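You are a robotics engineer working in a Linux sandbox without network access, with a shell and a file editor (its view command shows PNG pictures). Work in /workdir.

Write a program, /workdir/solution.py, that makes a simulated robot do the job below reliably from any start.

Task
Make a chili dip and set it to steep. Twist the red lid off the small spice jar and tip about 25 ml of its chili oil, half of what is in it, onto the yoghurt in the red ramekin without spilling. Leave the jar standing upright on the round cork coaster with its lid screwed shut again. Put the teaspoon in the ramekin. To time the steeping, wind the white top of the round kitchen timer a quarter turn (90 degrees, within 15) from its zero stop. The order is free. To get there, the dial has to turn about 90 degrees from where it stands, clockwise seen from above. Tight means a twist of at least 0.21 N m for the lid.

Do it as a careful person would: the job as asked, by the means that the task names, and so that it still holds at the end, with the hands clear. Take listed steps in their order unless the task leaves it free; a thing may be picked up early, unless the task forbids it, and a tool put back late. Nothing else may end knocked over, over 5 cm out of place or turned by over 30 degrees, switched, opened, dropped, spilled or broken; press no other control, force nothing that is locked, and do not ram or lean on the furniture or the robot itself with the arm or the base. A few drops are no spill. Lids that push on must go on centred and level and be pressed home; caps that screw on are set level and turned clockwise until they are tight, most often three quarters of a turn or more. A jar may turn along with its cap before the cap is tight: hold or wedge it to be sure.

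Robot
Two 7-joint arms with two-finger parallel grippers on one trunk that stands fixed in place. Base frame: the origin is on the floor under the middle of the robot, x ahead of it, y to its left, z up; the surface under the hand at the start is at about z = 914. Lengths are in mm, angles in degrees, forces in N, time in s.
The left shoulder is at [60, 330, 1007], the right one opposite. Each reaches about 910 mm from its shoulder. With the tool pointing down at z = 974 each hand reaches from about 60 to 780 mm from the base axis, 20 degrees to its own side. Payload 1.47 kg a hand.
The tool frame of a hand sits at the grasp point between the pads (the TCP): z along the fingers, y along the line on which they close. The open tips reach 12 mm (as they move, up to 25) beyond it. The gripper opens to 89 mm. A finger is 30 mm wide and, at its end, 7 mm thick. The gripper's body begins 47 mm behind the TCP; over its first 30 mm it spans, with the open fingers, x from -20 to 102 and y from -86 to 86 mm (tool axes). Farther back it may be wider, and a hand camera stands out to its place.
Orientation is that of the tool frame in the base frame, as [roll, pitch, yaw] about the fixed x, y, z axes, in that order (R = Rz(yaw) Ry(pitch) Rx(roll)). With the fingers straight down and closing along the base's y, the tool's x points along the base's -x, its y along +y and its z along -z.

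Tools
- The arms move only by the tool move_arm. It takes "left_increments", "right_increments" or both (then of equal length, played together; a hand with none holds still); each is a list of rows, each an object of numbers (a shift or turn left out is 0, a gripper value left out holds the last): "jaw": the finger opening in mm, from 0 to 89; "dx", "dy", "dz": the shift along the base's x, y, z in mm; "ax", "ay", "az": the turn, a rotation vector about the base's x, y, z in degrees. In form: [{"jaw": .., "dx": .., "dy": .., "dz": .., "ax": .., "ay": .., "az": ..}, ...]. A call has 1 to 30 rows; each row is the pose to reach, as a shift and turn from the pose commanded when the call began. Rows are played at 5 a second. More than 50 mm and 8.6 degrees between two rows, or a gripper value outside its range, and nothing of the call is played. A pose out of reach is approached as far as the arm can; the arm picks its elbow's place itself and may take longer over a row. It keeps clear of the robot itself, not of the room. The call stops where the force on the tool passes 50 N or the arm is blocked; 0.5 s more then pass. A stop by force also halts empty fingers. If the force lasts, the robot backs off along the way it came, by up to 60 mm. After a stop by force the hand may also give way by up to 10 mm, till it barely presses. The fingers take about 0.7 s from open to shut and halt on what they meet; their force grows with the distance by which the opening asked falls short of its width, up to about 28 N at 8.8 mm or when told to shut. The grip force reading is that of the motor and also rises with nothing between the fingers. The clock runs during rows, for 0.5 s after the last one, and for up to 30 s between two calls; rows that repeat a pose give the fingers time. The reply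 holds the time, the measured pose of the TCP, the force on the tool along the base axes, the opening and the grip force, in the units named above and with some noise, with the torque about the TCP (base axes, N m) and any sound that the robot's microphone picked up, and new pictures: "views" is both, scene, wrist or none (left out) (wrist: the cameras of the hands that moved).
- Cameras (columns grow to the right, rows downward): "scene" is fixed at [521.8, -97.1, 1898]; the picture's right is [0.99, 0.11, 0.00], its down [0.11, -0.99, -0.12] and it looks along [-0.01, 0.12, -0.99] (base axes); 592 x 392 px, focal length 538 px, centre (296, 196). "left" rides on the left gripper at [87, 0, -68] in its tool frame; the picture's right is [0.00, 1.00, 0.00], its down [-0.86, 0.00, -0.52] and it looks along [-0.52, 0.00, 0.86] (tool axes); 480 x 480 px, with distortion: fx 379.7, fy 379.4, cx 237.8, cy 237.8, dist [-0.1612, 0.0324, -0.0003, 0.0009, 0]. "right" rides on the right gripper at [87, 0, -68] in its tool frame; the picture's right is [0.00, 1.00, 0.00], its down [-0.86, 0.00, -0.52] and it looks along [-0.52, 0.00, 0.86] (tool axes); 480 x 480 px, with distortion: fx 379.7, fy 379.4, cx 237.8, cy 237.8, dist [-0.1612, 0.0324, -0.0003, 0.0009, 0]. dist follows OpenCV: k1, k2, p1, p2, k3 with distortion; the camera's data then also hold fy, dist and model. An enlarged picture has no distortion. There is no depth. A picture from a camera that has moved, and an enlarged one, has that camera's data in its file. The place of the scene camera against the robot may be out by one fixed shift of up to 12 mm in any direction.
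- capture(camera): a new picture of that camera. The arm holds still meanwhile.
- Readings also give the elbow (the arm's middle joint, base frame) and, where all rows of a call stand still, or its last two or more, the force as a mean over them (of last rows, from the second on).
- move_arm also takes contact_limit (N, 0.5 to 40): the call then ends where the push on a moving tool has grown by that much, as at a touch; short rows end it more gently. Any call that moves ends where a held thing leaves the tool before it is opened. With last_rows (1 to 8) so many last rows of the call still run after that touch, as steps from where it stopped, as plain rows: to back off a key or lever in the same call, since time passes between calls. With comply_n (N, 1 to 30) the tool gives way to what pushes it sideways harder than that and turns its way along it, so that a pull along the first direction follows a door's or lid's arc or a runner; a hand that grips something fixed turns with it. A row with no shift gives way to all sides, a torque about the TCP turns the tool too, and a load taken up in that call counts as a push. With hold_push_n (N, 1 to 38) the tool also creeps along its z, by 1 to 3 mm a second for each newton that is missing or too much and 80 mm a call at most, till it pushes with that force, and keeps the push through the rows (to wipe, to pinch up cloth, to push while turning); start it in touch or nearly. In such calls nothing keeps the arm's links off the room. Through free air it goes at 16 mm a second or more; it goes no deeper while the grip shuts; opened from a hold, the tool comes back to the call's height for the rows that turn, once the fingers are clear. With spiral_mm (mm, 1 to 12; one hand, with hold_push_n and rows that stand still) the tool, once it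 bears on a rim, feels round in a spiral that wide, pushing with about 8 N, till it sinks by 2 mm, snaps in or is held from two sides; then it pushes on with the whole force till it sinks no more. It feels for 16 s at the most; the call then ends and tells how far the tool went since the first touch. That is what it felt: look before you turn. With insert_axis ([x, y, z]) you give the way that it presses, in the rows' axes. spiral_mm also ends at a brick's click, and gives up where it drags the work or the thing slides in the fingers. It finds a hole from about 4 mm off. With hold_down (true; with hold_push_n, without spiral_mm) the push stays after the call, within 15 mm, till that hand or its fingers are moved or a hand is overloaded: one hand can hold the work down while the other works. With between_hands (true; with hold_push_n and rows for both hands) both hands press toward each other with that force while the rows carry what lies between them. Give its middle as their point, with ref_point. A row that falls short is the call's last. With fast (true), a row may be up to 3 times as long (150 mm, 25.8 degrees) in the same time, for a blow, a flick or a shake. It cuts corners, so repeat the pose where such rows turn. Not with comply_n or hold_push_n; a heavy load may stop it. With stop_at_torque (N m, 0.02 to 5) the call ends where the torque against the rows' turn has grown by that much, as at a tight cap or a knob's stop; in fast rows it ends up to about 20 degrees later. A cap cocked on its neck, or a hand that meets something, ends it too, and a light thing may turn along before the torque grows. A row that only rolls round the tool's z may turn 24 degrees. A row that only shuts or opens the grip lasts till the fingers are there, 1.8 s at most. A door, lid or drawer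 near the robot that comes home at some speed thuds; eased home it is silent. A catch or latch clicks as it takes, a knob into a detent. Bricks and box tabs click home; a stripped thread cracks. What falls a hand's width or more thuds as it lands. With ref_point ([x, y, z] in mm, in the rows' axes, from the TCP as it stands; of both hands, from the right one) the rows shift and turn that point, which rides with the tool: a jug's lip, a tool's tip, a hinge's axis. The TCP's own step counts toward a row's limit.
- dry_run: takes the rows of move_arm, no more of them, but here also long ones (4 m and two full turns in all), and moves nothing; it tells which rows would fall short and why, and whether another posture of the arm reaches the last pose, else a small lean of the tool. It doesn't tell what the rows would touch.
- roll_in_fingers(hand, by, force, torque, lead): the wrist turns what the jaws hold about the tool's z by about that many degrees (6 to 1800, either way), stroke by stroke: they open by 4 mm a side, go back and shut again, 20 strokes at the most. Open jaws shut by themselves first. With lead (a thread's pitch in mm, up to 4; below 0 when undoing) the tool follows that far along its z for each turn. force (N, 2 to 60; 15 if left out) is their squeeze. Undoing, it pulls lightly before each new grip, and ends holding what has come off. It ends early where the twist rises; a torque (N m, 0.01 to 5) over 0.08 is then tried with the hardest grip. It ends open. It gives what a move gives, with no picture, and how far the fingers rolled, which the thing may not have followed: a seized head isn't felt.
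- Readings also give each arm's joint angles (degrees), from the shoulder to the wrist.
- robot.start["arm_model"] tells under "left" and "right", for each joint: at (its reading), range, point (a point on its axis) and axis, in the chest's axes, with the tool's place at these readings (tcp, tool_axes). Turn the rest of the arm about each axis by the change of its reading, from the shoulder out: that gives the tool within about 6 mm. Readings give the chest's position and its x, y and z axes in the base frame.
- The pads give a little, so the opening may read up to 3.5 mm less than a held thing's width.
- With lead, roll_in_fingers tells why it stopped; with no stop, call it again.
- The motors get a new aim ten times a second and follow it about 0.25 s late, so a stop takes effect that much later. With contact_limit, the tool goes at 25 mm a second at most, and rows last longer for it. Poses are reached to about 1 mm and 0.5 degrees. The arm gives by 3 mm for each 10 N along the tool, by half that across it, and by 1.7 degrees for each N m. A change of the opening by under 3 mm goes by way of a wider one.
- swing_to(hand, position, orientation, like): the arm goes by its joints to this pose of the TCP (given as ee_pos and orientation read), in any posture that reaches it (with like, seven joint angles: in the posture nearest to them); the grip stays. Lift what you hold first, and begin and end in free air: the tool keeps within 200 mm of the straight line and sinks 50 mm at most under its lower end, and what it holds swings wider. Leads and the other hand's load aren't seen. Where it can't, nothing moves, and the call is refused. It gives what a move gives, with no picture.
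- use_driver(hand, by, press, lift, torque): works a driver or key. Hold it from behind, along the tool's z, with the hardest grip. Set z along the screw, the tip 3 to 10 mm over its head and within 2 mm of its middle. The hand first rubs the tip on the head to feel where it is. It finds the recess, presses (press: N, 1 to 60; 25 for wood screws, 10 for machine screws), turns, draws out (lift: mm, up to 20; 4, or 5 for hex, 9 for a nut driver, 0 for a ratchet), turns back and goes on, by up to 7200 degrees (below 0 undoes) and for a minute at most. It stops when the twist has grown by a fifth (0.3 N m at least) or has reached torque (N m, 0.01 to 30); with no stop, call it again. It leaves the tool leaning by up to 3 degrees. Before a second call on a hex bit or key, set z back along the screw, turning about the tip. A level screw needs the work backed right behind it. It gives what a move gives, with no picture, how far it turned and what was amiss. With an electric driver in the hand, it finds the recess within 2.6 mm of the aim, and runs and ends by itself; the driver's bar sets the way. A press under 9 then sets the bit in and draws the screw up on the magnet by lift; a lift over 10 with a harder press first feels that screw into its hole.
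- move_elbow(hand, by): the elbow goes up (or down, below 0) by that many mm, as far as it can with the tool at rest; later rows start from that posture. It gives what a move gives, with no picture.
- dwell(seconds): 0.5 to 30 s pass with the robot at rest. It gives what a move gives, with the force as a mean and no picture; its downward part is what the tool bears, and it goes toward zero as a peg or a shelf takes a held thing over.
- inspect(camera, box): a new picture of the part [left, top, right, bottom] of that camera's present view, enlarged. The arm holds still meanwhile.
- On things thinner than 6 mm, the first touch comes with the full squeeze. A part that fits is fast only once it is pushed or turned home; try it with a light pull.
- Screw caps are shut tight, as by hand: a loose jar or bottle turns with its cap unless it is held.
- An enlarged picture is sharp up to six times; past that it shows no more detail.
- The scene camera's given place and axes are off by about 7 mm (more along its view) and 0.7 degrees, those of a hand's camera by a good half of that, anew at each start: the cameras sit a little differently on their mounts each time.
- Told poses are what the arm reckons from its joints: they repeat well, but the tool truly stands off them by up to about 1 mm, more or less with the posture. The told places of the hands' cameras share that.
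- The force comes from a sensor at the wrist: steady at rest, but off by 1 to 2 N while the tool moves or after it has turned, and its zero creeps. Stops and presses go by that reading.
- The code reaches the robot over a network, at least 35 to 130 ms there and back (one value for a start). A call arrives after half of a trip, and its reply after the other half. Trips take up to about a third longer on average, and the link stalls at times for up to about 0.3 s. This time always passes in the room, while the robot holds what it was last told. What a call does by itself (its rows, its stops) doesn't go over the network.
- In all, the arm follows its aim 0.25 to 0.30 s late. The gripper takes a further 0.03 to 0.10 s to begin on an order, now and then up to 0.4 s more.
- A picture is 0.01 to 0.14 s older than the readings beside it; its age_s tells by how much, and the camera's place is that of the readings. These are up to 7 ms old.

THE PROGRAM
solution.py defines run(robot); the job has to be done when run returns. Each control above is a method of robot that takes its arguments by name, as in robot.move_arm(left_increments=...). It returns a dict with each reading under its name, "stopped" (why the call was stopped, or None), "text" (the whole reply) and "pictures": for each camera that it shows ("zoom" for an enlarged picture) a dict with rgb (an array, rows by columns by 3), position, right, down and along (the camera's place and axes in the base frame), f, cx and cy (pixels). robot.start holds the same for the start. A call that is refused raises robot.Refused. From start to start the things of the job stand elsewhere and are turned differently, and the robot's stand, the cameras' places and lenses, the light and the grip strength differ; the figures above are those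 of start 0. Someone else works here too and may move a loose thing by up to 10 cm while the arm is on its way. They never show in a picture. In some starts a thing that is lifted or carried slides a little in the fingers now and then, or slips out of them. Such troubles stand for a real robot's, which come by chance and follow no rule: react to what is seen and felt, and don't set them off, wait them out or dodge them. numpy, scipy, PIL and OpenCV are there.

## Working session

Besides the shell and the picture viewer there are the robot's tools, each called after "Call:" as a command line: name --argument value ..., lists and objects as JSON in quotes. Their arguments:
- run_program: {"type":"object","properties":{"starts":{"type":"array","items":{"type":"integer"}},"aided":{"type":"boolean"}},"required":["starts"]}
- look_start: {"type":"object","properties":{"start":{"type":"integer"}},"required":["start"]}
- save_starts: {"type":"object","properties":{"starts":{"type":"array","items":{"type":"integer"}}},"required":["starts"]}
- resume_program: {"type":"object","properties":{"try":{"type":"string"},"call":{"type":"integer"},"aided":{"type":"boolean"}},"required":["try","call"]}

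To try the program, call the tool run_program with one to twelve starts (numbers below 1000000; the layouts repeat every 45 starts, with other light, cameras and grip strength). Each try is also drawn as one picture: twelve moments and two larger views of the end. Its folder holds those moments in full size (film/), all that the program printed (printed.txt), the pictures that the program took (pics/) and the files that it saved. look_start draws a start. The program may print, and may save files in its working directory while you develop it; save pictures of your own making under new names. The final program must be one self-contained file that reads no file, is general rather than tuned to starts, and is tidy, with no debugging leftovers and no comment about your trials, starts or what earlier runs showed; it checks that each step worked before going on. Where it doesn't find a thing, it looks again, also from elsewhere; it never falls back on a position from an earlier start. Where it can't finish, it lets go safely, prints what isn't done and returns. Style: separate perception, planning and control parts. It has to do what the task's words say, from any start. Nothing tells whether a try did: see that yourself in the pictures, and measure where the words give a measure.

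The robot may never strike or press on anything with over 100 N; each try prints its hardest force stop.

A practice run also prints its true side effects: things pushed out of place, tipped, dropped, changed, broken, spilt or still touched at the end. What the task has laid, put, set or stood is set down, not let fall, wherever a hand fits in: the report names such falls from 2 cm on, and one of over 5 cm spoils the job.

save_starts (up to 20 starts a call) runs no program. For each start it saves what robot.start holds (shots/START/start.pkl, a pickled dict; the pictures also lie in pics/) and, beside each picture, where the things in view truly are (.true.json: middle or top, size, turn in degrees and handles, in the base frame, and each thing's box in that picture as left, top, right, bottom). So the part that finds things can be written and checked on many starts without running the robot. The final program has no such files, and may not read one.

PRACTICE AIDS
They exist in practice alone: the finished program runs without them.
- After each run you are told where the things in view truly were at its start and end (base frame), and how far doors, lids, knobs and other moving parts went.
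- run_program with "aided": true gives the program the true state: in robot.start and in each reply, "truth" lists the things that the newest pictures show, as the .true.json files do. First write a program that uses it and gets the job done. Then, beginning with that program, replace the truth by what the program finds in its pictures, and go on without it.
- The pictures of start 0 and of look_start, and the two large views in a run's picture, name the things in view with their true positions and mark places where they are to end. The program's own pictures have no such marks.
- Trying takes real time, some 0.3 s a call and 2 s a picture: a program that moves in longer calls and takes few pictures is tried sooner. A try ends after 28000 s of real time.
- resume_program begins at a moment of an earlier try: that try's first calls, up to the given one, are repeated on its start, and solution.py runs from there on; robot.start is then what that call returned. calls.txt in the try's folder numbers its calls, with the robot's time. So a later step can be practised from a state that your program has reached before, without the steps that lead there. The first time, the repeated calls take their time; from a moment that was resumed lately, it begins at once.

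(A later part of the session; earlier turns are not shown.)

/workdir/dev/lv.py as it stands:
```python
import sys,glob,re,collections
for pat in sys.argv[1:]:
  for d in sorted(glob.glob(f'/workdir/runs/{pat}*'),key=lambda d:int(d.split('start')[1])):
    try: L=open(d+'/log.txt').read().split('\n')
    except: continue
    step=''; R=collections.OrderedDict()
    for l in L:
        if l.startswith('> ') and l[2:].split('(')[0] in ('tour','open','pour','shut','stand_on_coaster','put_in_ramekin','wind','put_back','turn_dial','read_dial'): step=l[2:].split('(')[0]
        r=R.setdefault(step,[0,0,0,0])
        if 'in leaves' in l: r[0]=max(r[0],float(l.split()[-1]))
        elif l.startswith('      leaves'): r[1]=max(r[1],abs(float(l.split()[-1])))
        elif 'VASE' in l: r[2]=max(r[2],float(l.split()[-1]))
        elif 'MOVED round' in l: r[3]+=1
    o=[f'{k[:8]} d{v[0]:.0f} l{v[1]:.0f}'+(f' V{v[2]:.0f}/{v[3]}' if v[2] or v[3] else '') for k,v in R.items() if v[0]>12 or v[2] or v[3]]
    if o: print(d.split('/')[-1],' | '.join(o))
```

Call:
run_program --starts '[922,928,929,933,934,940,942,944,936,932,938,904]' --aided true

```text
start 922: the program ran to its end; ended at 494 s after 268 calls; force stops 0; side effects: none; picture: runs/035_start922/film.png
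truly, at the start (base frame, mm): spice jar middle [377.0, 112.0, 964.0], turned -29.0 degrees; ramekin middle [596.0, -79.0, 937.0], turned -108.0 degrees; coaster middle [594.0, 54.0, 917.0], turned 70.0 degrees; teaspoon middle [456.0, -221.0, 921.0], turned 145.0 degrees; dial middle [511.0, 245.0, 962.0], turned to 0.0 degrees (shut 0.0, open 355.0); lid middle [377.0, 112.0, 1008.0], turned -29.0 degrees; succulent middle [600.0, -270.0, 966.0], turned 20.0 degrees; grass leaves middle [596.0, 408.0, 1092.0], turned to 1.4 degrees (shut -85.0, open 70.0); kitchen timer middle [511.0, 245.0, 931.0], turned -46.0 degrees; grass leaves middle [644.0, 377.0, 1073.0], turned to 0.3 degrees (shut -85.0, open 70.0); grass leaves middle [621.0, 481.0, 1154.0], turned to 0.8 degrees (shut -85.0, open 70.0); grass leaves middle [675.0, 420.0, 1157.0], turned to 0.0 degrees (shut -85.0, open 70.0); grass leaves middle [655.0, 450.0, 1160.0], turned to 0.0 degrees (shut -85.0, open 70.0); grass leaves middle [598.0, 489.0, 1108.0], turned to 0.8 degrees (shut -85.0, open 70.0)
truly, at the end (base frame, mm): spice jar middle [594.0, 54.0, 970.0], turned 15.0 degrees; ramekin middle [596.0, -79.0, 937.0], turned -108.0 degrees; coaster middle [594.0, 54.0, 917.0], turned 70.0 degrees; teaspoon middle [625.0, -94.0, 956.0], turned 149.0 degrees; dial middle [494.0, 224.0, 962.0], turned to 88.9 degrees (shut 0.0, open 355.0); grass leaves middle [596.0, 408.0, 1092.0], turned to 1.4 degrees (shut -85.0, open 70.0); grass leaves middle [598.0, 489.0, 1108.0], turned to 0.8 degrees (shut -85.0, open 70.0); grass leaves middle [621.0, 481.0, 1154.0], turned to 0.8 degrees (shut -85.0, open 70.0); grass leaves middle [655.0, 450.0, 1160.0], turned to 0.0 degrees (shut -85.0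, open 70.0); grass leaves middle [644.0, 377.0, 1073.0], turned to 0.3 degrees (shut -85.0, open 70.0); grass leaves middle [675.0, 420.0, 1157.0], turned to 0.0 degrees (shut -85.0, open 70.0); kitchen timer middle [494.0, 224.0, 931.0], turned -50.0 degrees; measuring jug middle [600.0, -480.0, 986.0], turned 100.0 degrees
truly, parts that move: dial turns from 0 (shut) to 355 (open) degrees: 0 at the start, 0 to 93.6 on the way, 88.9 at the end; grass leaves turns from -85 (shut) to 70 (open) degrees: 1.4 at the start, 0 to 1.4 on the way, 0 at the end; grass leaves turns from -85 (shut) to 70 (open) degrees: 0.3 at the start, 0 to 0.3 on the way, 0 at the end; grass leaves turns from -85 (shut) to 70 (open) degrees: 0.8 at the start, 0.8 to 0.8 on the way, 0.8 at the end; grass leaves turns from -85 (shut) to 70 (open) degrees: 0.2 at the start, 0.1 to 0.2 on the way, 0.2 at the end; grass leaves turns from -85 (shut) to 70 (open) degrees: 0 at the start, 0 to 0.1 on the way, 0 at the end; grass leaves turns from -85 (shut) to 70 (open) degrees: 0 at the start, 0 to 0 on the way, 0 at the end; grass leaves turns from -85 (shut) to 70 (open) degrees: 0 at the start, 0 to 0 on the way, 0 at the end
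The chili dip is steeping.
sim time 493.5 calls 268 cpu 12

start 928: the program ran to its end; ended at 616 s after 337 calls; force stops 0; side effects: none; picture: runs/035_start928/film.png
truly, at the start (base frame, mm): spice jar middle [500.0, -71.0, 964.0], turned 36.0 degrees; ramekin middle [464.0, -208.0, 937.0], turned -1.0 degrees; coaster middle [652.0, 73.0, 917.0], turned -176.0 degrees; teaspoon middle [595.0, -185.0, 921.0], turned 56.0 degrees; dial middle [478.0, 208.0, 962.0], turned to -0.0 degrees (shut 0.0, open 355.0); kitchen timer middle [478.0, 208.0, 931.0], turned 160.0 degrees; lid middle [500.0, -71.0, 1008.0], turned 36.0 degrees; grass leaves middle [595.0, 358.0, 1091.0], turned to 2.1 degrees (shut -85.0, open 70.0); grass leaves middle [643.0, 327.0, 1073.0], turned to 0.3 degrees (shut -85.0, open 70.0); grass leaves middle [675.0, 370.0, 1157.0], turned to 0.1 degrees (shut -85.0, open 70.0); grass leaves middle [598.0, 440.0, 1108.0], turned to 0.8 degrees (shut -85.0, open 70.0); grass leaves middle [717.0, 327.0, 1084.0], turned to 0.1 degrees (shut -85.0, open 70.0); grass leaves middle [730.0, 333.0, 1124.0], turned to 0.2 degrees (shut -85.0, open 70.0); grass leaves middle [734.0, 339.0, 1118.0], turned to 0.0 degrees (shut -85.0, open 70.0)
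truly, at the end (base frame, mm): spice jar middle [654.0, 75.0, 970.0], turned 171.0 degrees; ramekin middle [475.0, -214.0, 937.0], turned 0.0 degrees; coaster middle [652.0, 73.0, 917.0], turned -176.0 degrees; teaspoon middle [468.0, -242.0, 955.0], turned 76.0 degrees; dial middle [458.0, 191.0, 962.0], turned to 87.4 degrees (shut 0.0, open 355.0); grass leaves middle [598.0, 440.0, 1108.0], turned to 0.8 degrees (shut -85.0, open 70.0); grass leaves middle [595.0, 358.0, 1091.0], turned to 2.1 degrees (shut -85.0, open 70.0); grass leaves middle [675.0, 370.0, 1157.0], turned to 0.1 degrees (shut -85.0, open 70.0); grass leaves middle [643.0, 327.0, 1073.0], turned to 0.3 degrees (shut -85.0, open 70.0); kitchen timer middle [458.0, 191.0, 931.0], turned 158.0 degrees; measuring jug middle [600.0, -530.0, 986.0], turned 100.0 degrees
truly, parts that move: dial turns from 0 (shut) to 355 (open) degrees: -0 at the start, -0 to 94.6 on the way, 87.4 at the end; grass leaves turns from -85 (shut) to 70 (open) degrees: 2.1 at the start, 0.1 to 2.1 on the way, 2.1 at the end; grass leaves turns from -85 (shut) to 70 (open) degrees: 0.3 at the start, 0.1 to 0.3 on the way, 0.3 at the end; grass leaves turns from -85 (shut) to 70 (open) degrees: 0.8 at the start, 0.8 to 0.8 on the way, 0.8 at the end; grass leaves turns from -85 (shut) to 70 (open) degrees: 0.1 at the start, 0.1 to 0.2 on the way, 0.2 at the end; grass leaves turns from -85 (shut) to 70 (open) degrees: 0 at the start, 0 to 0 on the way, 0 at the end; grass leaves turns from -85 (shut) to 70 (open) degrees: 0.1 at the start, 0.1 to 0.1 on the way, 0.1 at the end; grass leaves turns from -85 (shut) to 70 (open) degrees: 0 at the start, 0 to 0 on the way, 0 at the end
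The chili dip is steeping.
sim time 615.9 calls 337 cpu 13

start 929: the program ran to its end; ended at 417 s after 228 calls; force stops 0; side effects: none; picture: runs/035_start929/film.png
truly, at the start (base frame, mm): spice jar middle [499.0, 102.0, 964.0], turned 11.0 degrees; ramekin middle [373.0, -301.0, 937.0], turned -134.0 degrees; coaster middle [618.0, 4.0, 917.0], turned -15.0 degrees; teaspoon middle [619.0, -175.0, 921.0], turned 65.0 degrees; dial middle [386.0, 77.0, 962.0], turned to 0.0 degrees (shut 0.0, open 355.0); lid middle [499.0, 102.0, 1008.0], turned 11.0 degrees; kitchen timer middle [386.0, 77.0, 931.0], turned -18.0 degrees; succulent middle [600.0, -370.0, 966.0], turned 20.0 degrees; grass leaves middle [596.0, 308.0, 1092.0], turned to 1.4 degrees (shut -85.0, open 70.0); grass leaves middle [644.0, 277.0, 1073.0], turned to 0.3 degrees (shut -85.0, open 70.0); grass leaves middle [621.0, 381.0, 1154.0], turned to 0.8 degrees (shut -85.0, open 70.0); grass leaves middle [598.0, 389.0, 1108.0], turned to 0.8 degrees (shut -85.0, open 70.0); grass leaves middle [675.0, 320.0, 1157.0], turned to 0.0 degrees (shut -85.0, open 70.0)
truly, at the end (base frame, mm): spice jar middle [617.0, 3.0, 970.0], turned 41.0 degrees; ramekin middle [373.0, -301.0, 937.0], turned -134.0 degrees; coaster middle [618.0, 4.0, 917.0], turned -15.0 degrees; teaspoon middle [348.0, -327.0, 957.0], turned 45.0 degrees; dial middle [386.0, 76.0, 962.0], turned to 94.3 degrees (shut 0.0, open 355.0); grass leaves middle [598.0, 389.0, 1108.0], turned to 0.8 degrees (shut -85.0, open 70.0); grass leaves middle [621.0, 381.0, 1154.0], turned to 0.8 degrees (shut -85.0, open 70.0); grass leaves middle [596.0, 308.0, 1092.0], turned to 1.4 degrees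 (shut -85.0, open 70.0); grass leaves middle [675.0, 320.0, 1157.0], turned to 0.0 degrees (shut -85.0, open 70.0); grass leaves middle [644.0, 277.0, 1073.0], turned to 0.3 degrees (shut -85.0, open 70.0); succulent middle [600.0, -370.0, 966.0], turned 20.0 degrees
truly, parts that move: dial turns from 0 (shut) to 355 (open) degrees: 0 at the start, 0 to 96.2 on the way, 94.3 at the end; grass leaves turns from -85 (shut) to 70 (open) degrees: 1.4 at the start, 0 to 1.4 on the way, 1.4 at the end; grass leaves turns from -85 (shut) to 70 (open) degrees: 0.3 at the start, 0 to 0.3 on the way, 0.3 at the end; grass leaves turns from -85 (shut) to 70 (open) degrees: 0.8 at the start, 0.8 to 0.8 on the way, 0.8 at the end; grass leaves turns from -85 (shut) to 70 (open) degrees: 0.1 at the start, 0.1 to 0.2 on the way, 0.2 at the end; grass leaves turns from -85 (shut) to 70 (open) degrees: 0 at the start, 0 to 0.1 on the way, 0 at the end; grass leaves turns from -85 (shut) to 70 (open) degrees: 0 at the start, 0 to 0 on the way, 0 at the end; grass leaves turns from -85 (shut) to 70 (open) degrees: 0.1 at the start, 0.1 to 0.1 on the way, 0.1 at the end
The chili dip is steeping.
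sim time 416.7 calls 228 cpu 12

start 933: the program ran to its end; ended at 431 s after 244 calls; force stops 0; side effects: none; picture: runs/035_start933/film.png
truly, at the start (base frame, mm): spice jar middle [379.0, 146.0, 964.0], turned -15.0 degrees; ramekin middle [551.0, -145.0, 937.0], turned 180.0 degrees; coaster middle [587.0, 203.0, 917.0], turned 125.0 degrees; teaspoon middle [473.0, -296.0, 921.0], turned 105.0 degrees; dial middle [365.0, 334.0, 962.0], turned to 0.0 degrees (shut 0.0, open 355.0); lid middle [379.0, 146.0, 1008.0], turned -15.0 degrees; kitchen timer middle [365.0, 334.0, 931.0], turned 34.0 degrees; grass leaves middle [646.0, 358.0, 1092.0], turned to 1.4 degrees (shut -85.0, open 70.0); grass leaves middle [694.0, 327.0, 1073.0], turned to 0.3 degrees (shut -85.0, open 70.0); grass leaves middle [671.0, 431.0, 1154.0], turned to 0.8 degrees (shut -85.0, open 70.0); grass leaves middle [648.0, 439.0, 1108.0], turned to 0.8 degrees (shut -85.0, open 70.0); grass leaves middle [705.0, 400.0, 1160.0], turned to 0.0 degrees (shut -85.0, open 70.0); grass leaves middle [725.0, 370.0, 1157.0], turned to 0.0 degrees (shut -85.0, open 70.0)
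truly, at the end (base frame, mm): spice jar middle [587.0, 202.0, 970.0], turned 6.0 degrees; ramekin middle [551.0, -145.0, 937.0], turned 180.0 degrees; coaster middle [587.0, 203.0, 917.0], turned 125.0 degrees; teaspoon middle [568.0, -172.0, 956.0], turned 121.0 degrees; dial middle [363.0, 334.0, 962.0], turned to 91.8 degrees (shut 0.0, open 355.0); kitchen timer middle [363.0, 334.0, 931.0], turned 31.0 degrees; grass leaves middle [648.0, 439.0, 1108.0], turned to 0.8 degrees (shut -85.0, open 70.0); grass leaves middle [646.0, 358.0, 1092.0], turned to 1.4 degrees (shut -85.0, open 70.0); grass leaves middle [671.0, 431.0, 1154.0], turned to 0.8 degrees (shut -85.0, open 70.0); lid middle [587.0, 202.0, 1015.0], turned 19.0 degrees; grass leaves middle [705.0, 400.0, 1160.0], turned to 0.0 degrees (shut -85.0, open 70.0)
truly, parts that move: dial turns from 0 (shut) to 355 (open) degrees: 0 at the start, 0 to 94.8 on the way, 91.8 at the end; grass leaves turns from -85 (shut) to 70 (open) degrees: 1.4 at the start, 0 to 1.4 on the way, 0 at the end; grass leaves turns from -85 (shut) to 70 (open) degrees: 0.3 at the start, 0 to 0.3 on the way, 0 at the end; grass leaves turns from -85 (shut) to 70 (open) degrees: 0.8 at the start, 0.8 to 0.8 on the way, 0.8 at the end; grass leaves turns from -85 (shut) to 70 (open) degrees: 0.2 at the start, 0.1 to 0.2 on the way, 0.1 at the end; grass leaves turns from -85 (shut) to 70 (open) degrees: 0 at the start, 0 to 0 on the way, 0 at the end; grass leaves turns from -85 (shut) to 70 (open) degrees: 0 at the start, 0 to 0 on the way, 0 at the end; top peninsula stack drawer slides from 0 (shut) to 380 (open) mm: 0 at the start, 0 to 0 on the way, 0 at the end
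The chili dip is steeping.
sim time 431.2 calls 244 cpu 12

start 934: the program ran to its end; ended at 434 s after 236 calls; force stops 0; side effects: none; picture: runs/035_start934/film.png
truly, at the start (base frame, mm): spice jar middle [265.0, 62.0, 964.0], turned -150.0 degrees; ramekin middle [419.0, -62.0, 937.0], turned 170.0 degrees; coaster middle [604.0, 194.0, 917.0], turned 115.0 degrees; teaspoon middle [556.0, -31.0, 921.0], turned 3.0 degrees; dial middle [421.0, 324.0, 962.0], turned to 0.0 degrees (shut 0.0, open 355.0); lid middle [265.0, 62.0, 1008.0], turned -150.0 degrees; kitchen timer middle [421.0, 324.0, 931.0], turned 132.0 degrees; succulent middle [600.0, -270.0, 966.0], turned 20.0 degrees; grass leaves middle [596.0, 408.0, 1092.0], turned to 1.4 degrees (shut -85.0, open 70.0); grass leaves middle [644.0, 377.0, 1073.0], turned to 0.3 degrees (shut -85.0, open 70.0); grass leaves middle [621.0, 481.0, 1154.0], turned to 0.8 degrees (shut -85.0, open 70.0); grass leaves middle [675.0, 420.0, 1157.0], turned to 0.0 degrees (shut -85.0, open 70.0); grass leaves middle [655.0, 450.0, 1160.0], turned to 0.0 degrees (shut -85.0, open 70.0); top peninsula stack drawer middle [440.0, 40.0, 771.0], slid to 0.0 (shut 0.0, open 380.0); grass leaves middle [717.0, 377.0, 1084.0], turned to 0.1 degrees (shut -85.0, open 70.0); grass leaves middle [730.0, 383.0, 1124.0], turned to 0.2 degrees (shut -85.0, open 70.0)
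truly, at the end (base frame, mm): spice jar middle [611.0, 192.0, 970.0], turned -112.0 degrees; ramekin middle [419.0, -62.0, 937.0], turned 170.0 degrees; coaster middle [604.0, 194.0, 917.0], turned 115.0 degrees; teaspoon middle [395.0, -86.0, 956.0], turned 44.0 degrees; dial middle [422.0, 324.0, 962.0], turned to 91.5 degrees (shut 0.0, open 355.0); kitchen timer middle [422.0, 324.0, 931.0], turned 131.0 degrees; grass leaves middle [596.0, 408.0, 1092.0], turned to 1.4 degrees (shut -85.0, open 70.0); grass leaves middle [598.0, 489.0, 1108.0], turned to 0.8 degrees (shut -85.0, open 70.0); grass leaves middle [621.0, 481.0, 1154.0], turned to 0.8 degrees (shut -85.0, open 70.0); grass leaves middle [655.0, 450.0, 1160.0], turned to 0.0 degrees (shut -85.0, open 70.0); grass leaves middle [644.0, 377.0, 1073.0], turned to 0.3 degrees (shut -85.0, open 70.0); grass leaves middle [675.0, 420.0, 1157.0], turned to 0.0 degrees (shut -85.0, open 70.0); measuring jug middle [600.0, -480.0, 986.0], turned 100.0 degrees; grass leaves middle [668.0, 540.0, 1105.0], turned to 0.0 degrees (shut -85.0, open 70.0)
truly, parts that move: dial turns from 0 (shut) to 355 (open) degrees: 0 at the start, 0 to 95.1 on the way, 91.5 at the end; grass leaves turns from -85 (shut) to 70 (open) degrees: 1.4 at the start, 0 to 1.4 on the way, 0 at the end; grass leaves turns from -85 (shut) to 70 (open) degrees: 0.3 at the start, 0 to 0.3 on the way, 0 at the end; grass leaves turns from -85 (shut) to 70 (open) degrees: 0.8 at the start, 0.8 to 0.8 on the way, 0.8 at the end; top peninsula stack drawer slides from 0 (shut) to 380 (open) mm: 0 at the start, 0 to 0 on the way, 0 at the end; grass leaves turns from -85 (shut) to 70 (open) degrees: 0.1 at the start, 0.1 to 0.2 on the way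, 0.2 at the end; grass leaves turns from -85 (shut) to 70 (open) degrees: 0 at the start, 0 to 0.1 on the way, 0 at the end; grass leaves turns from -85 (shut) to 70 (open) degrees: 0 at the start, 0 to 0 on the way, 0 at the end
The dial could not be read; its turn is reckoned from the wrist's.
The chili dip is steeping.
sim time 433.8 calls 236 cpu 10

start 940: the program ran to its end; ended at 390 s after 218 calls; force stops 0; side effects: none; picture: runs/035_start940/film.png
truly, at the start (base frame, mm): spice jar middle [403.0, 183.0, 964.0], turned -29.0 degrees; ramekin middle [495.0, -152.0, 937.0], turned -15.0 degrees; coaster middle [657.0, 68.0, 917.0], turned 148.0 degrees; teaspoon middle [620.0, -203.0, 921.0], turned 99.0 degrees; dial middle [359.0, 283.0, 962.0], turned to 0.0 degrees (shut 0.0, open 355.0); lid middle [403.0, 183.0, 1008.0], turned -29.0 degrees; kitchen timer middle [359.0, 283.0, 931.0], turned 30.0 degrees; succulent middle [650.0, -370.0, 966.0], turned 20.0 degrees; grass leaves middle [646.0, 308.0, 1092.0], turned to 1.4 degrees (shut -85.0, open 70.0)
truly, at the end (base frame, mm): spice jar middle [656.0, 67.0, 970.0], turned 9.0 degrees; ramekin middle [495.0, -152.0, 937.0], turned -15.0 degrees; coaster middle [657.0, 68.0, 917.0], turned 148.0 degrees; teaspoon middle [505.0, -184.0, 956.0], turned 105.0 degrees; dial middle [360.0, 283.0, 962.0], turned to 93.6 degrees (shut 0.0, open 355.0); kitchen timer middle [360.0, 283.0, 931.0], turned 30.0 degrees; grass leaves middle [648.0, 389.0, 1108.0], turned to 0.8 degrees (shut -85.0, open 70.0); grass leaves middle [671.0, 381.0, 1154.0], turned to 0.8 degrees (shut -85.0, open 70.0); grass leaves middle [646.0, 308.0, 1092.0], turned to 1.4 degrees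 (shut -85.0, open 70.0); grass leaves middle [705.0, 350.0, 1160.0], turned to 0.0 degrees (shut -85.0, open 70.0)
truly, parts that move: dial turns from 0 (shut) to 355 (open) degrees: 0 at the start, 0 to 95.4 on the way, 93.6 at the end; grass leaves turns from -85 (shut) to 70 (open) degrees: 1.4 at the start, 1.4 to 1.4 on the way, 1.4 at the end; grass leaves turns from -85 (shut) to 70 (open) degrees: 0.8 at the start, 0.8 to 0.8 on the way, 0.8 at the end; grass leaves turns from -85 (shut) to 70 (open) degrees: 1.4 at the start, 0 to 1.4 on the way, 0 at the end; grass leaves turns from -85 (shut) to 70 (open) degrees: 0.3 at the start, 0 to 0.3 on the way, 0 at the end; grass leaves turns from -85 (shut) to 70 (open) degrees: 0.1 at the start, 0.1 to 0.2 on the way, 0.1 at the end; grass leaves turns from -85 (shut) to 70 (open) degrees: 0 at the start, 0 to 0.1 on the way, 0.1 at the end; grass leaves turns from -85 (shut) to 70 (open) degrees: 0 at the start, 0 to 0 on the way, 0 at the end
The chili dip is steeping.
sim time 390.2 calls 218 cpu 10

start 942: the program ran to its end; ended at 514 s after 298 calls; force stops 0; side effects: none; picture: runs/035_start942/film.png
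truly, at the start (base frame, mm): spice jar middle [317.0, 174.0, 964.0], turned -146.0 degrees; ramekin middle [373.0, 34.0, 937.0], turned -156.0 degrees; coaster middle [559.0, 55.0, 917.0], turned 17.0 degrees; teaspoon middle [497.0, -112.0, 921.0], turned 66.0 degrees; dial middle [432.0, 292.0, 962.0], turned to 0.0 degrees (shut 0.0, open 355.0); lid middle [317.0, 174.0, 1008.0], turned -146.0 degrees; kitchen timer middle [432.0, 292.0, 931.0], turned 14.0 degrees; grass leaves middle [596.0, 408.0, 1092.0], turned to 1.4 degrees (shut -85.0, open 70.0); grass leaves middle [644.0, 377.0, 1073.0], turned to 0.3 degrees (shut -85.0, open 70.0); grass leaves middle [621.0, 481.0, 1154.0], turned to 0.8 degrees (shut -85.0, open 70.0); grass leaves middle [598.0, 489.0, 1108.0], turned to 0.8 degrees (shut -85.0, open 70.0); top peninsula stack drawer middle [440.0, 40.0, 771.0], slid to 0.0 (shut 0.0, open 380.0); succulent middle [600.0, -270.0, 966.0], turned 20.0 degrees
truly, at the end (base frame, mm): spice jar middle [559.0, 54.0, 970.0], turned -130.0 degrees; ramekin middle [373.0, 34.0, 937.0], turned -156.0 degrees; coaster middle [559.0, 55.0, 917.0], turned 17.0 degrees; dial middle [410.0, 279.0, 962.0], turned to 90.2 degrees (shut 0.0, open 355.0); grass leaves middle [596.0, 408.0, 1092.0], turned to 1.4 degrees (shut -85.0, open 70.0); kitchen timer middle [410.0, 279.0, 931.0], turned 12.0 degrees; grass leaves middle [644.0, 377.0, 1073.0], turned to 0.3 degrees (shut -85.0, open 70.0); measuring jug middle [600.0, -480.0, 986.0], turned 100.0 degrees
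truly, parts that move: dial turns from 0 (shut) to 355 (open) degrees: 0 at the start, 0 to 95.6 on the way, 90.2 at the end; grass leaves turns from -85 (shut) to 70 (open) degrees: 1.4 at the start, 0 to 1.4 on the way, 1.4 at the end; grass leaves turns from -85 (shut) to 70 (open) degrees: 0.3 at the start, 0 to 0.3 on the way, 0.3 at the end; grass leaves turns from -85 (shut) to 70 (open) degrees: 0.8 at the start, 0.8 to 0.8 on the way, 0.8 at the end; top peninsula stack drawer slides from 0 (shut) to 380 (open) mm: 0 at the start, 0 to 0 on the way, 0 at the end; grass leaves turns from -85 (shut) to 70 (open) degrees: 0.1 at the start, 0.1 to 0.2 on the way, 0.1 at the end; grass leaves turns from -85 (shut) to 70 (open) degrees: 0 at the start, 0 to 0.1 on the way, 0.1 at the end; grass leaves turns from -85 (shut) to 70 (open) degrees: 0 at the start, 0 to 0 on the way, 0 at the end
The chili dip is steeping.
sim time 514.3 calls 298 cpu 15

start 944: the program ran to its end; ended at 409 s after 223 calls; force stops 0; side effects: none; picture: runs/035_start944/film.png
truly, at the start (base frame, mm): spice jar middle [374.0, 68.0, 964.0], turned 118.0 degrees; ramekin middle [492.0, -343.0, 937.0], turned 44.0 degrees; coaster middle [447.0, -97.0, 917.0], turned -108.0 degrees; teaspoon middle [493.0, -219.0, 921.0], turned 157.0 degrees; dial middle [402.0, 331.0, 962.0], turned to 0.0 degrees (shut 0.0, open 355.0); lid middle [374.0, 68.0, 1008.0], turned 118.0 degrees; kitchen timer middle [402.0, 331.0, 931.0], turned -112.0 degrees
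truly, at the end (base frame, mm): spice jar middle [446.0, -98.0, 970.0], turned 114.0 degrees; ramekin middle [492.0, -343.0, 937.0], turned 44.0 degrees; coaster middle [447.0, -97.0, 917.0], turned -108.0 degrees; teaspoon middle [514.0, -366.0, 956.0], turned 135.0 degrees; dial middle [403.0, 331.0, 962.0], turned to 92.0 degrees (shut 0.0, open 355.0); kitchen timer middle [403.0, 331.0, 931.0], turned -113.0 degrees; grass leaves middle [648.0, 439.0, 1108.0], turned to 0.8 degrees (shut -85.0, open 70.0); grass leaves middle [646.0, 358.0, 1092.0], turned to 1.4 degrees (shut -85.0, open 70.0); grass leaves middle [671.0, 431.0, 1154.0], turned to 0.8 degrees (shut -85.0, open 70.0); lid middle [446.0, -98.0, 1015.0], turned 137.0 degrees
truly, parts that move: dial turns from 0 (shut) to 355 (open) degrees: 0 at the start, 0 to 95.4 on the way, 92 at the end; grass leaves turns from -85 (shut) to 70 (open) degrees: 0.8 at the start, 0.8 to 0.8 on the way, 0.8 at the end; grass leaves turns from -85 (shut) to 70 (open) degrees: 1.4 at the start, 0 to 1.4 on the way, 1.4 at the end; grass leaves turns from -85 (shut) to 70 (open) degrees: 0.3 at the start, 0 to 0.3 on the way, 0.3 at the end; grass leaves turns from -85 (shut) to 70 (open) degrees: 0.1 at the start, 0.1 to 0.2 on the way, 0.1 at the end; grass leaves turns from -85 (shut) to 70 (open) degrees: 0 at the start, 0 to 0 on the way, 0 at the end; grass leaves turns from -85 (shut) to 70 (open) degrees: 0 at the start, 0 to 0 on the way, 0 at the end; top peninsula stack drawer slides from 0 (shut) to 380 (open) mm: 0 at the start, 0 to 0 on the way, 0 at the end
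The chili dip is steeping.
sim time 408.7 calls 223 cpu 12

start 936: the program ran to its end; ended at 872 s after 525 calls; force stops 0; side effects: none; picture: runs/035_start936/film.png
truly, at the start (base frame, mm): spice jar middle [461.0, 135.0, 964.0], turned -98.0 degrees; ramekin middle [414.0, -224.0, 937.0], turned -66.0 degrees; coaster middle [611.0, 245.0, 917.0], turned -150.0 degrees; teaspoon middle [650.0, -103.0, 921.0], turned -137.0 degrees; dial middle [575.0, 413.0, 962.0], turned to 0.0 degrees (shut 0.0, open 355.0); lid middle [461.0, 135.0, 1008.0], turned -98.0 degrees; grass leaves middle [646.0, 408.0, 1092.0], turned to 1.4 degrees (shut -85.0, open 70.0); grass leaves middle [694.0, 377.0, 1073.0], turned to 0.3 degrees (shut -85.0, open 70.0); kitchen timer middle [575.0, 413.0, 931.0], turned 101.0 degrees; grass leaves middle [648.0, 489.0, 1108.0], turned to 0.8 degrees (shut -85.0, open 70.0); grass leaves middle [671.0, 481.0, 1154.0], turned to 0.8 degrees (shut -85.0, open 70.0); grass leaves middle [705.0, 450.0, 1160.0], turned to 0.0 degrees (shut -85.0, open 70.0); grass leaves middle [725.0, 420.0, 1157.0], turned to 0.0 degrees (shut -85.0, open 70.0)
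truly, at the end (base frame, mm): spice jar middle [611.0, 243.0, 970.0], turned -84.0 degrees; ramekin middle [414.0, -224.0, 937.0], turned -66.0 degrees; coaster middle [611.0, 245.0, 917.0], turned -150.0 degrees; teaspoon middle [442.0, -236.0, 955.0], turned 137.0 degrees; dial middle [546.0, 409.0, 962.0], turned to 82.0 degrees (shut 0.0, open 355.0); grass leaves middle [647.0, 477.0, 1112.0], turned to 1.4 degrees (shut -85.0, open 70.0); grass leaves middle [655.0, 394.0, 1102.0], turned to 1.7 degrees (shut -85.0, open 70.0); grass leaves middle [673.0, 474.0, 1158.0], turned to 1.2 degrees (shut -85.0, open 70.0); kitchen timer middle [546.0, 409.0, 931.0], turned 103.0 degrees; lid middle [611.0, 243.0, 1015.0], turned 44.0 degrees
truly, parts that move: dial turns from 0 (shut) to 355 (open) degrees: 0 at the start, 0 to 107.5 on the way, 82 at the end; grass leaves turns from -85 (shut) to 70 (open) degrees: 1.4 at the start, 0 to 1.4 on the way, 0.1 at the end; grass leaves turns from -85 (shut) to 70 (open) degrees: 0.3 at the start, 0 to 0.4 on the way, 0.1 at the end; grass leaves turns from -85 (shut) to 70 (open) degrees: 0.8 at the start, 0.8 to 3.3 on the way, 0.9 at the end; grass leaves turns from -85 (shut) to 70 (open) degrees: 0.1 at the start, 0.1 to 0.2 on the way, 0.1 at the end; grass leaves turns from -85 (shut) to 70 (open) degrees: 0 at the start, 0 to 0 on the way, 0 at the end; grass leaves turns from -85 (shut) to 70 (open) degrees: 0.1 at the start, 0.1 to 0.1 on the way, 0.1 at the end; grass leaves turns from -85 (shut) to 70 (open) degrees: 0 at the start, 0 to 0 on the way, 0 at the end
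Trouble: the left hand was stopped: stopped in row 16 (left hand): the torque grew by the amount asked; the commanded pose is now the measured one
Trouble: the teaspoon slipped out of the right hand
Trouble: the left hand was stopped: stopped in row 1 (right hand): the held thing left the tool; the commanded pose is now the measured one
Trouble: the left hand met something at the dial
Trouble: the left hand met something at the dial
Trouble: the dial stands at 104 degrees
Trouble: the dial stands at 84 degrees
Not done: winding the timer
sim time 871.7 calls 525 cpu 21

start 932: the program ran to its end; ended at 660 s after 396 calls; force stops 0; side effects: none; picture: runs/035_start932/film.png
truly, at the start (base frame, mm): spice jar middle [525.0, 152.0, 964.0], turned -42.0 degrees; ramekin middle [364.0, -183.0, 937.0], turned -149.0 degrees; coaster middle [638.0, 200.0, 917.0], turned 151.0 degrees; teaspoon middle [757.0, -292.0, 921.0], turned -90.0 degrees; dial middle [507.0, 286.0, 962.0], turned to 0.0 degrees (shut 0.0, open 355.0); lid middle [525.0, 152.0, 1008.0], turned -42.0 degrees; grass leaves middle [596.0, 358.0, 1092.0], turned to 1.4 degrees (shut -85.0, open 70.0); kitchen timer middle [507.0, 286.0, 931.0], turned 91.0 degrees; grass leaves middle [644.0, 327.0, 1073.0], turned to 0.3 degrees (shut -85.0, open 70.0); grass leaves middle [675.0, 370.0, 1157.0], turned to 0.0 degrees (shut -85.0, open 70.0); grass leaves middle [621.0, 431.0, 1154.0], turned to 0.8 degrees (shut -85.0, open 70.0); grass leaves middle [598.0, 439.0, 1108.0], turned to 0.8 degrees (shut -85.0, open 70.0); grass leaves middle [655.0, 400.0, 1160.0], turned to 0.0 degrees (shut -85.0, open 70.0); succulent middle [600.0, -320.0, 966.0], turned 20.0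 degrees; grass leaves middle [717.0, 327.0, 1084.0], turned to 0.1 degrees (shut -85.0, open 70.0); grass leaves middle [730.0, 333.0, 1124.0], turned to 0.2 degrees (shut -85.0, open 70.0)
truly, at the end (base frame, mm): spice jar middle [638.0, 200.0, 970.0], turned -15.0 degrees; ramekin middle [364.0, -183.0, 937.0], turned -149.0 degrees; coaster middle [638.0, 200.0, 917.0], turned 151.0 degrees; teaspoon middle [343.0, -161.0, 955.0], turned -45.0 degrees; dial middle [481.0, 274.0, 962.0], turned to 85.3 degrees (shut 0.0, open 355.0); grass leaves middle [598.0, 363.0, 1109.0], turned to 3.2 degrees (shut -85.0, open 70.0); grass leaves middle [603.0, 445.0, 1122.0], turned to 1.3 degrees (shut -85.0, open 70.0); grass leaves middle [632.0, 439.0, 1166.0], turned to 0.8 degrees (shut -85.0, open 70.0); kitchen timer middle [481.0, 274.0, 931.0], turned 82.0 degrees; grass leaves middle [668.0, 409.0, 1170.0], turned to -0.6 degrees (shut -85.0, open 70.0); grass leaves middle [644.0, 330.0, 1088.0], turned to 1.2 degrees (shut -85.0, open 70.0); grass leaves middle [687.0, 380.0, 1166.0], turned to -0.6 degrees (shut -85.0, open 70.0); grass leaves middle [681.0, 471.0, 1128.0], turned to 0.1 degrees (shut -85.0, open 70.0); grass leaves middle [672.0, 495.0, 1107.0], turned to 0.1 degrees (shut -85.0, open 70.0); measuring jug middle [600.0, -530.0, 986.0], turned 100.0 degrees
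truly, parts that move: dial turns from 0 (shut) to 355 (open) degrees: 0 at the start, 0 to 95.7 on the way, 85.3 at the end; grass leaves turns from -85 (shut) to 70 (open) degrees: 1.4 at the start, 0 to 1.4 on the way, 0 at the end; grass leaves turns from -85 (shut) to 70 (open) degrees: 0.3 at the start, 0 to 0.3 on the way, 0 at the end; grass leaves turns from -85 (shut) to 70 (open) degrees: 0.8 at the start, 0.8 to 0.8 on the way, 0.8 at the end; grass leaves turns from -85 (shut) to 70 (open) degrees: 0.1 at the start, 0.1 to 0.3 on the way, 0.2 at the end; grass leaves turns from -85 (shut) to 70 (open) degrees: 0 at the start, 0 to 0.1 on the way, 0.1 at the end; grass leaves turns from -85 (shut) to 70 (open) degrees: 0 at the start, 0 to 0.1 on the way, 0.1 at the end; grass leaves turns from -85 (shut) to 70 (open) degrees: 0.1 at the start, 0.1 to 0.1 on the way, 0.1 at the end
Trouble: the right hand missed the teaspoon
Trouble: the right hand missed the teaspoon
Trouble: the right hand was stopped: stopped in row 1 (right hand): the held thing left the tool; the commanded pose is now the measured one
Trouble: the timer is not where it was to be slid
The chili dip is steeping.
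sim time 659.9 calls 396 cpu 19

start 938: the program ran to its end; ended at 459 s after 248 calls; force stops 0; side effects: none; picture: runs/035_start938/film.png
truly, at the start (base frame, mm): spice jar middle [352.0, -53.0, 964.0], turned -85.0 degrees; ramekin middle [401.0, -218.0, 937.0], turned -177.0 degrees; coaster middle [732.0, 156.0, 917.0], turned 161.0 degrees; teaspoon middle [457.0, 12.0, 921.0], turned -123.0 degrees; dial middle [289.0, 57.0, 962.0], turned to 0.0 degrees (shut 0.0, open 355.0); lid middle [352.0, -53.0, 1008.0], turned -85.0 degrees; kitchen timer middle [289.0, 57.0, 931.0], turned -58.0 degrees; grass leaves middle [596.0, 308.0, 1092.0], turned to 1.4 degrees (shut -85.0, open 70.0); grass leaves middle [644.0, 277.0, 1073.0], turned to 0.3 degrees (shut -85.0, open 70.0); grass leaves middle [621.0, 381.0, 1154.0], turned to 0.8 degrees (shut -85.0, open 70.0); grass leaves middle [598.0, 389.0, 1108.0], turned to 0.8 degrees (shut -85.0, open 70.0); grass leaves middle [655.0, 350.0, 1160.0], turned to 0.0 degrees (shut -85.0, open 70.0); grass leaves middle [675.0, 320.0, 1157.0], turned to 0.0 degrees (shut -85.0, open 70.0)
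truly, at the end (base frame, mm): spice jar middle [732.0, 155.0, 970.0], turned 100.0 degrees; ramekin middle [401.0, -218.0, 937.0], turned -177.0 degrees; coaster middle [732.0, 156.0, 917.0], turned 161.0 degrees; teaspoon middle [434.0, -228.0, 957.0], turned 167.0 degrees; dial middle [290.0, 56.0, 962.0], turned to 94.4 degrees (shut 0.0, open 355.0); grass leaves middle [599.0, 398.0, 1107.0], turned to 1.0 degrees (shut -85.0, open 70.0); grass leaves middle [621.0, 388.0, 1154.0], turned to 1.1 degrees (shut -85.0, open 70.0); grass leaves middle [591.0, 317.0, 1092.0], turned to 1.6 degrees (shut -85.0, open 70.0); grass leaves middle [653.0, 354.0, 1160.0], turned to 0.2 degrees (shut -85.0, open 70.0); grass leaves middle [637.0, 282.0, 1073.0], turned to 0.6 degrees (shut -85.0, open 70.0); grass leaves middle [677.0, 418.0, 1125.0], turned to 0.1 degrees (shut -85.0, open 70.0); grass leaves middle [673.0, 443.0, 1104.0], turned to 0.1 degrees (shut -85.0, open 70.0); succulent middle [600.0, -370.0, 966.0], turned 20.0 degrees
truly, parts that move: dial turns from 0 (shut) to 355 (open) degrees: 0 at the start, 0 to 95.9 on the way, 94.4 at the end; grass leaves turns from -85 (shut) to 70 (open) degrees: 1.4 at the start, 0 to 1.4 on the way, 0.1 at the end; grass leaves turns from -85 (shut) to 70 (open) degrees: 0.3 at the start, 0 to 0.3 on the way, 0 at the end; grass leaves turns from -85 (shut) to 70 (open) degrees: 0.8 at the start, 0.8 to 0.9 on the way, 0.9 at the end; grass leaves turns from -85 (shut) to 70 (open) degrees: 0 at the start, 0 to 0 on the way, 0 at the end; grass leaves turns from -85 (shut) to 70 (open) degrees: 0.1 at the start, 0.1 to 12.5 on the way, 0.2 at the end; grass leaves turns from -85 (shut) to 70 (open) degrees: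 0 at the start, 0 to 0.1 on the way, 0.1 at the end; grass leaves turns from -85 (shut) to 70 (open) degrees: 0.1 at the start, 0.1 to 0.1 on the way, 0.1 at the end
Trouble: the teaspoon is not in the ramekin
The chili dip is steeping.
sim time 459.0 calls 248 cpu 12

start 904: the program ran to its end; ended at 435 s after 245 calls; force stops 0; side effects: none; picture: runs/035_start904/film.png
truly, at the start (base frame, mm): spice jar middle [483.0, 96.0, 964.0], turned -18.0 degrees; ramekin middle [473.0, -285.0, 937.0], turned -157.0 degrees; coaster middle [463.0, -130.0, 917.0], turned 13.0 degrees; teaspoon middle [730.0, -244.0, 921.0], turned -83.0 degrees; dial middle [385.0, 358.0, 962.0], turned to 0.0 degrees (shut 0.0, open 355.0); lid middle [483.0, 96.0, 1008.0], turned -18.0 degrees; grass leaves middle [596.0, 358.0, 1092.0], turned to 1.4 degrees (shut -85.0, open 70.0); kitchen timer middle [385.0, 358.0, 931.0], turned 108.0 degrees; grass leaves middle [644.0, 327.0, 1073.0], turned to 0.3 degrees (shut -85.0, open 70.0)
truly, at the end (base frame, mm): spice jar middle [463.0, -130.0, 970.0], turned -28.0 degrees; ramekin middle [473.0, -285.0, 937.0], turned -157.0 degrees; coaster middle [463.0, -130.0, 917.0], turned 13.0 degrees; teaspoon middle [494.0, -263.0, 955.0], turned -135.0 degrees; dial middle [384.0, 357.0, 962.0], turned to 90.4 degrees (shut 0.0, open 355.0); kitchen timer middle [384.0, 357.0, 931.0], turned 106.0 degrees; grass leaves middle [598.0, 439.0, 1108.0], turned to 0.8 degrees (shut -85.0, open 70.0); grass leaves middle [596.0, 358.0, 1092.0], turned to 1.4 degrees (shut -85.0, open 70.0); grass leaves middle [621.0, 431.0, 1154.0], turned to 0.8 degrees (shut -85.0, open 70.0); grass leaves middle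 [655.0, 400.0, 1160.0], turned to 0.0 degrees (shut -85.0, open 70.0); lid middle [463.0, -130.0, 1015.0], turned -9.0 degrees; grass leaves middle [675.0, 370.0, 1157.0], turned to 0.0 degrees (shut -85.0, open 70.0); grass leaves middle [644.0, 327.0, 1073.0], turned to 0.3 degrees (shut -85.0, open 70.0); grass leaves middle [674.0, 464.0, 1125.0], turned to 0.0 degrees (shut -85.0, open 70.0); grass leaves middle [668.0, 490.0, 1105.0], turned to 0.0 degrees (shut -85.0, open 70.0); measuring jug middle [600.0, -530.0, 986.0], turned 100.0 degrees
truly, parts that move: dial turns from 0 (shut) to 355 (open) degrees: 0 at the start, 0 to 95.9 on the way, 90.4 at the end; grass leaves turns from -85 (shut) to 70 (open) degrees: 1.4 at the start, 0 to 1.4 on the way, 0 at the end; grass leaves turns from -85 (shut) to 70 (open) degrees: 0.3 at the start, 0 to 0.3 on the way, 0.3 at the end; grass leaves turns from -85 (shut) to 70 (open) degrees: 0.8 at the start, 0.8 to 0.8 on the way, 0.8 at the end; grass leaves turns from -85 (shut) to 70 (open) degrees: 0 at the start, 0 to 0 on the way, 0 at the end; grass leaves turns from -85 (shut) to 70 (open) degrees: 0.1 at the start, 0.1 to 0.2 on the way, 0.1 at the end; grass leaves turns from -85 (shut) to 70 (open) degrees: 0 at the start, 0 to 0.1 on the way, 0 at the end; grass leaves turns from -85 (shut) to 70 (open) degrees: 0.1 at the start, 0.1 to 0.1 on the way, 0.1 at the end
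The dial could not be read; its turn is reckoned from the wrist's.
The chili dip is steeping.
sim time 435.4 calls 245 cpu 12
```

```bash
cd /workdir; python3 dev/lv.py 035; for s in 936 932 938 928; do python3 dev/sm.py 035_start$s | grep -v "leaves\|VASE" | cut -c1-165; done; python3 dev/sm.py 035 | grep "levels\|==" | paste - - | cut -c1-120
```

```text
035_start904 turn_dia d21 l0
035_start932 stand_on d22 l0 | wind d26 l0 | put_back d14 l37 V9/2
035_start933 stand_on d17 l0
035_start934 turn_dia d30 l0
035_start936 wind d50 l34 V1/1 | put_back d38 l18 V10/1
== 035_start936
   pour SLID lid in left off [ 0.9 -0.4 -8.3] tilt 1 expected 0
   tip SLID spice jar in right off [3.1 0.1 4.7] tilt 52 expected 55
   tip SLID lid in left off [ 0.9 -0.4 -8.3] tilt 1 expected 0
   tip SLID spice jar in right off [3.1 0.1 4.7] tilt 52 expected 55
   tip SLID lid in left off [ 0.9 -0.4 -8.3] tilt 1 expected 0
   tip SLID spice jar in right off [ 2.5 -0.   4.7] tilt 64 expected 66
   tip SLID lid in left off [ 0.9 -0.4 -8.3] tilt 1 expected 0
   tip SLID spice jar in right off [ 3.  -0.4  5.3] tilt 52 expected 55
   tip SLID lid in left off [ 0.9 -0.4 -8.3] tilt 1 expected 0
   tip SLID spice jar in right off [ 3.  -0.4  5.3] tilt 52 expected 55
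   tip SLID lid in left off [ 0.9 -0.4 -8.3] tilt 1 expected 0
   present SLID spice jar in right off [5.9 0.3 7.6] tilt 4 expected 0
   present SLID lid in left off [ 0.8 -0.3 -8.3] tilt 1 expected 0
   seat_lid SLID lid in left off [  0.5   0.3 -12.7] tilt 13 expected 14
   press_lid < lid_offset = [ 0.1 -0.1 19.7]
   press_lid < lid_offset = [ 0.6  0.1 19.7]
   press_lid < lid_offset = [ 2.1 -1.7  9. ]
   press_lid ! shut Trouble('the left hand was stopped: stopped in row 16 (left hand): the torque grew by the amount asked; the commanded pose is now the measured 
   press_lid < lid_offset = [ 1.6 -0.3 -4.2]
   levels 17.10 81.00 20.60 85.34 22.05 86.76 22.50 twist 0.30 turned 73.65
   set_down ! set_down Trouble('the teaspoon slipped out of the right hand')
   withdraw 247 t441 l n1  p[26stopped in row 1 (right hand): the held thing left the tool; the commanded pose is now the measured one
   withdraw ! withdraw Trouble('the left hand was stopped: stopped in row 1 (right hand): the held thing left the tool; the commanded pose is now the measured one
   tour MOVED teaspoon [ 650. -103.  921.] -> [470. -20. 921.] tilt 13
   lower_into_r SLID teaspoon in left off [ 1.1 -1.4 -0.9] tilt 13 expected 7
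   lower_into_r SLID teaspoon in left off [ 2.  -4.  -1.4] tilt 94 expected 42
   lower_into_r SLID teaspoon in left off [ 2.4 -3.9 -1.7] tilt 80 expected 18
   lower_into_r SLID teaspoon in left off [ 2.5 -4.4 -1.8] tilt 94 expected 42
   shows_in_ram MOVED teaspoon [ 437. -233. 1018.] -> [ 442. -236.  955.] tilt 28
   slide_to ! slide_to Trouble('the left hand met something at the dial')
   slide_to MOVED round vase [768. 458. 989.] -> [771. 460. 989.] tilt 0
   slide_to MOVED kitchen timer [576. 412. 931.] -> [578. 406. 931.] tilt 0
   carry MOVED kitchen timer [578. 406. 931.] -> [585. 407. 931.] tilt 0
   carry timer yaw 14.0
   carry SLID kitchen timer in left off [-6.8  1.   4.6] tilt 1 expected 1
   carry timer yaw 13.0
   carry timer yaw 13.0
   carry timer yaw 12.0
   carry timer yaw 12.0
   carry timer yaw 12.0
   carry timer yaw 11.0
   carry timer yaw 11.0
   carry timer yaw 11.0
   carry timer yaw 10.0
   carry timer yaw 10.0
   carry timer yaw 10.0
   carry timer yaw 10.0
   carry timer yaw 10.0
   carry timer yaw 10.0
   carry timer yaw 10.0
   carry timer yaw 10.0
   carry MOVED kitchen timer [525. 370. 936.] -> [369. 275. 931.] tilt 0
   carry timer yaw 9.0
   turn_dial timer yaw 9.0
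   turn_dial timer yaw 9.0
   read_dial dial read 104.03
   read_dial ! wind Trouble('the dial stands at 104 degrees')
   read_dial dial read 83.90
   read_dial ! wind Trouble('the dial stands at 84 degrees')
   carry MOVED round vase [771. 458. 989.] -> [783. 465. 994.] tilt 10
== 035_start932
   press_lid < lid_offset = [ 1.3  0.7 -0.7]
   levels 17.70 81.00 21.40 84.93 23.70 twist 0.32 turned 72.99
   pick_up ! pick_up Trouble('the right hand missed the teaspoon')
   pick_up MOVED teaspoon [ 757. -292.  921.] -> [ 745. -293.  921.] tilt 18
   pick_up MOVED teaspoon [ 745. -293.  921.] -> [ 748. -293.  921.] tilt 5
   pick_up 227 t409 r n3  p[74stopped in row 1 (right hand): the held thing left the tool; the commanded pose is now the measured one
   pick_up ! pick_up Trouble('the right hand was stopped: stopped in row 1 (right hand): the held thing left the tool; the commanded pose is now the measured one
   pick_up MOVED teaspoon [ 748. -293.  921.] -> [ 734. -296.  921.] tilt 5
   shows_in_ram MOVED teaspoon [ 347. -165. 1016.] -> [ 343. -161.  955.] tilt 28
   carry MOVED kitchen timer [481. 248. 937.] -> [378. 100. 931.] tilt 0
   read_dial dial read 92.01
   carry MOVED round vase [718. 408. 989.] -> [728. 416. 993.] tilt 9
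   carry MOVED kitchen timer [481. 275. 931.] -> [453. 257. 931.] tilt 0
   carry timer yaw -9.0
   carry MOVED round vase [726. 415. 993.] -> [718. 410. 989.] tilt 0
   carry timer yaw -9.0
   carry ! slide_to Trouble('the timer is not where it was to be slid')
   slide_to timer yaw -9.0
   slide_to timer yaw -9.0
   carry timer yaw -9.0
   carry timer yaw -9.0
   carry timer yaw -9.0
   carry timer yaw -9.0
   carry timer yaw -9.0
== 035_start938
   press_lid < lid_offset = [-0.1 -0.3 11.6]
   press_lid < lid_offset = [ 0.4 -0.4 11.5]
   press_lid < lid_offset = [ 0.4  0.2 11.9]
   press_lid < lid_offset = [-0.8 -0.4  0.3]
   levels 17.60 81.00 21.50 84.53 23.60 twist 0.33 turned 73.64
   lower_into_r SLID teaspoon in left off [1.  0.5 3.2] tilt 48 expected 42
   shows_in_ram MOVED teaspoon [ 428. -225. 1012.] -> [ 434. -228.  957.] tilt 30
   shows_in_ram ! put_in_ramekin Trouble('the teaspoon is not in the ramekin')
   read_dial dial read 96.16
== 035_start928
   tip SLID lid in left off [ 0.   0.2 11.9] tilt 0 expected 0
   tip SLID spice jar in right off [ 5.  -0.6  9. ] tilt 51 expected 55
   tip SLID lid in left off [ 0.   0.2 11.9] tilt 0 expected 0
   tip SLID spice jar in right off [ 5.  -0.6  9. ] tilt 51 expected 55
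   tip SLID lid in left off [ 0.   0.2 11.9] tilt 0 expected 0
   tip SLID spice jar in right off [5.  0.3 9.5] tilt 61 expected 66
   tip SLID lid in left off [-0.3 -0.7 12. ] tilt 0 expected 0
   tip SLID spice jar in right off [ 5.5 -0.3  9. ] tilt 51 expected 55
   tip MOVED ramekin [ 464. -208.  937.] -> [ 468. -210.  937.] tilt 0
   tip SLID lid in left off [ 0.1  0.1 11.9] tilt 0 expected 0
   tip SLID spice jar in right off [ 5.5 -0.3  9. ] tilt 51 expected 55
   tip SLID lid in left off [ 0.1  0.1 11.9] tilt 0 expected 0
   tip SLID spice jar in right off [ 4.9 -0.6  9.9] tilt 62 expected 66
   tip SLID lid in left off [-0.3 -0.7 12. ] tilt 0 expected 0
   tip SLID spice jar in right off [ 5.6 -0.5  9.5] tilt 51 expected 55
   tip MOVED ramekin [ 468. -210.  937.] -> [ 474. -213.  937.] tilt 0
   tip SLID lid in left off [ 0.   0.2 11.9] tilt 0 expected 0
   tip SLID spice jar in right off [ 5.6 -0.5  9.5] tilt 51 expected 55
   tip SLID lid in left off [ 0.   0.2 11.9] tilt 0 expected 0
   present SLID spice jar in right off [ 5.1 -0.   9.8] tilt 4 expected 0
   present SLID lid in left off [ 0.   0.2 11.9] tilt 0 expected 0
   press_lid < lid_offset = [ 0.5  0.7 14.4]
   press_lid < lid_offset = [ 0.3  1.  13.6]
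   press_lid < lid_offset = [ 0.8 -0.9 13.1]
   press_lid < lid_offset = [1.7 1.1 3.9]
   levels 17.30 81.00 21.10 84.73 22.30 86.06 22.10 87.78 22.60 twist 0.30 turned 132.12
   shows_in_ram MOVED teaspoon [ 467. -239. 1015.] -> [ 468. -242.  955.] tilt 28
   carry MOVED kitchen timer [478. 208. 931.] -> [380. 100. 931.] tilt 0
   read_dial dial read 89.84
   carry MOVED kitchen timer [381.  99. 931.] -> [458. 191. 931.] tilt 0
== 035_start904	   levels 17.55 81.00 21.40 84.63 23.40 twist 0.33 turned 72.51
== 035_start922	   levels 17.40 81.00 21.00 85.13 23.50 twist 0.32 turned 70.18
== 035_start928	   levels 17.30 81.00 21.10 84.73 22.30 86.06 22.10 87.78 22.60 twist 0.30 turned 132.12
== 035_start929	   levels 17.55 81.00 21.20 85.03 23.30 twist 0.33 turned 73.39
== 035_start932	   levels 17.70 81.00 21.40 84.93 23.70 twist 0.32 turned 72.99
== 035_start933	   levels 17.30 81.00 20.40 86.00 23.10 twist 0.31 turned 72.59
== 035_start934	   levels 17.30 81.00 21.50 83.93 22.60 twist 0.32 turned 72.75
== 035_start936	   levels 17.10 81.00 20.60 85.34 22.05 86.76 22.50 twist 0.30 turned 73.65
== 035_start938	   levels 17.60 81.00 21.50 84.53 23.60 twist 0.33 turned 73.64
== 035_start940	   levels 17.40 81.00 21.60 83.93 23.10 twist 0.32 turned 73.09
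== 035_start942	   levels 17.50 81.00 21.80 83.73 23.30 twist 0.30 turned 70.48
== 035_start944	   levels 17.60 81.00 21.20 85.13 23.30 twist 0.32 turned 73.19
```

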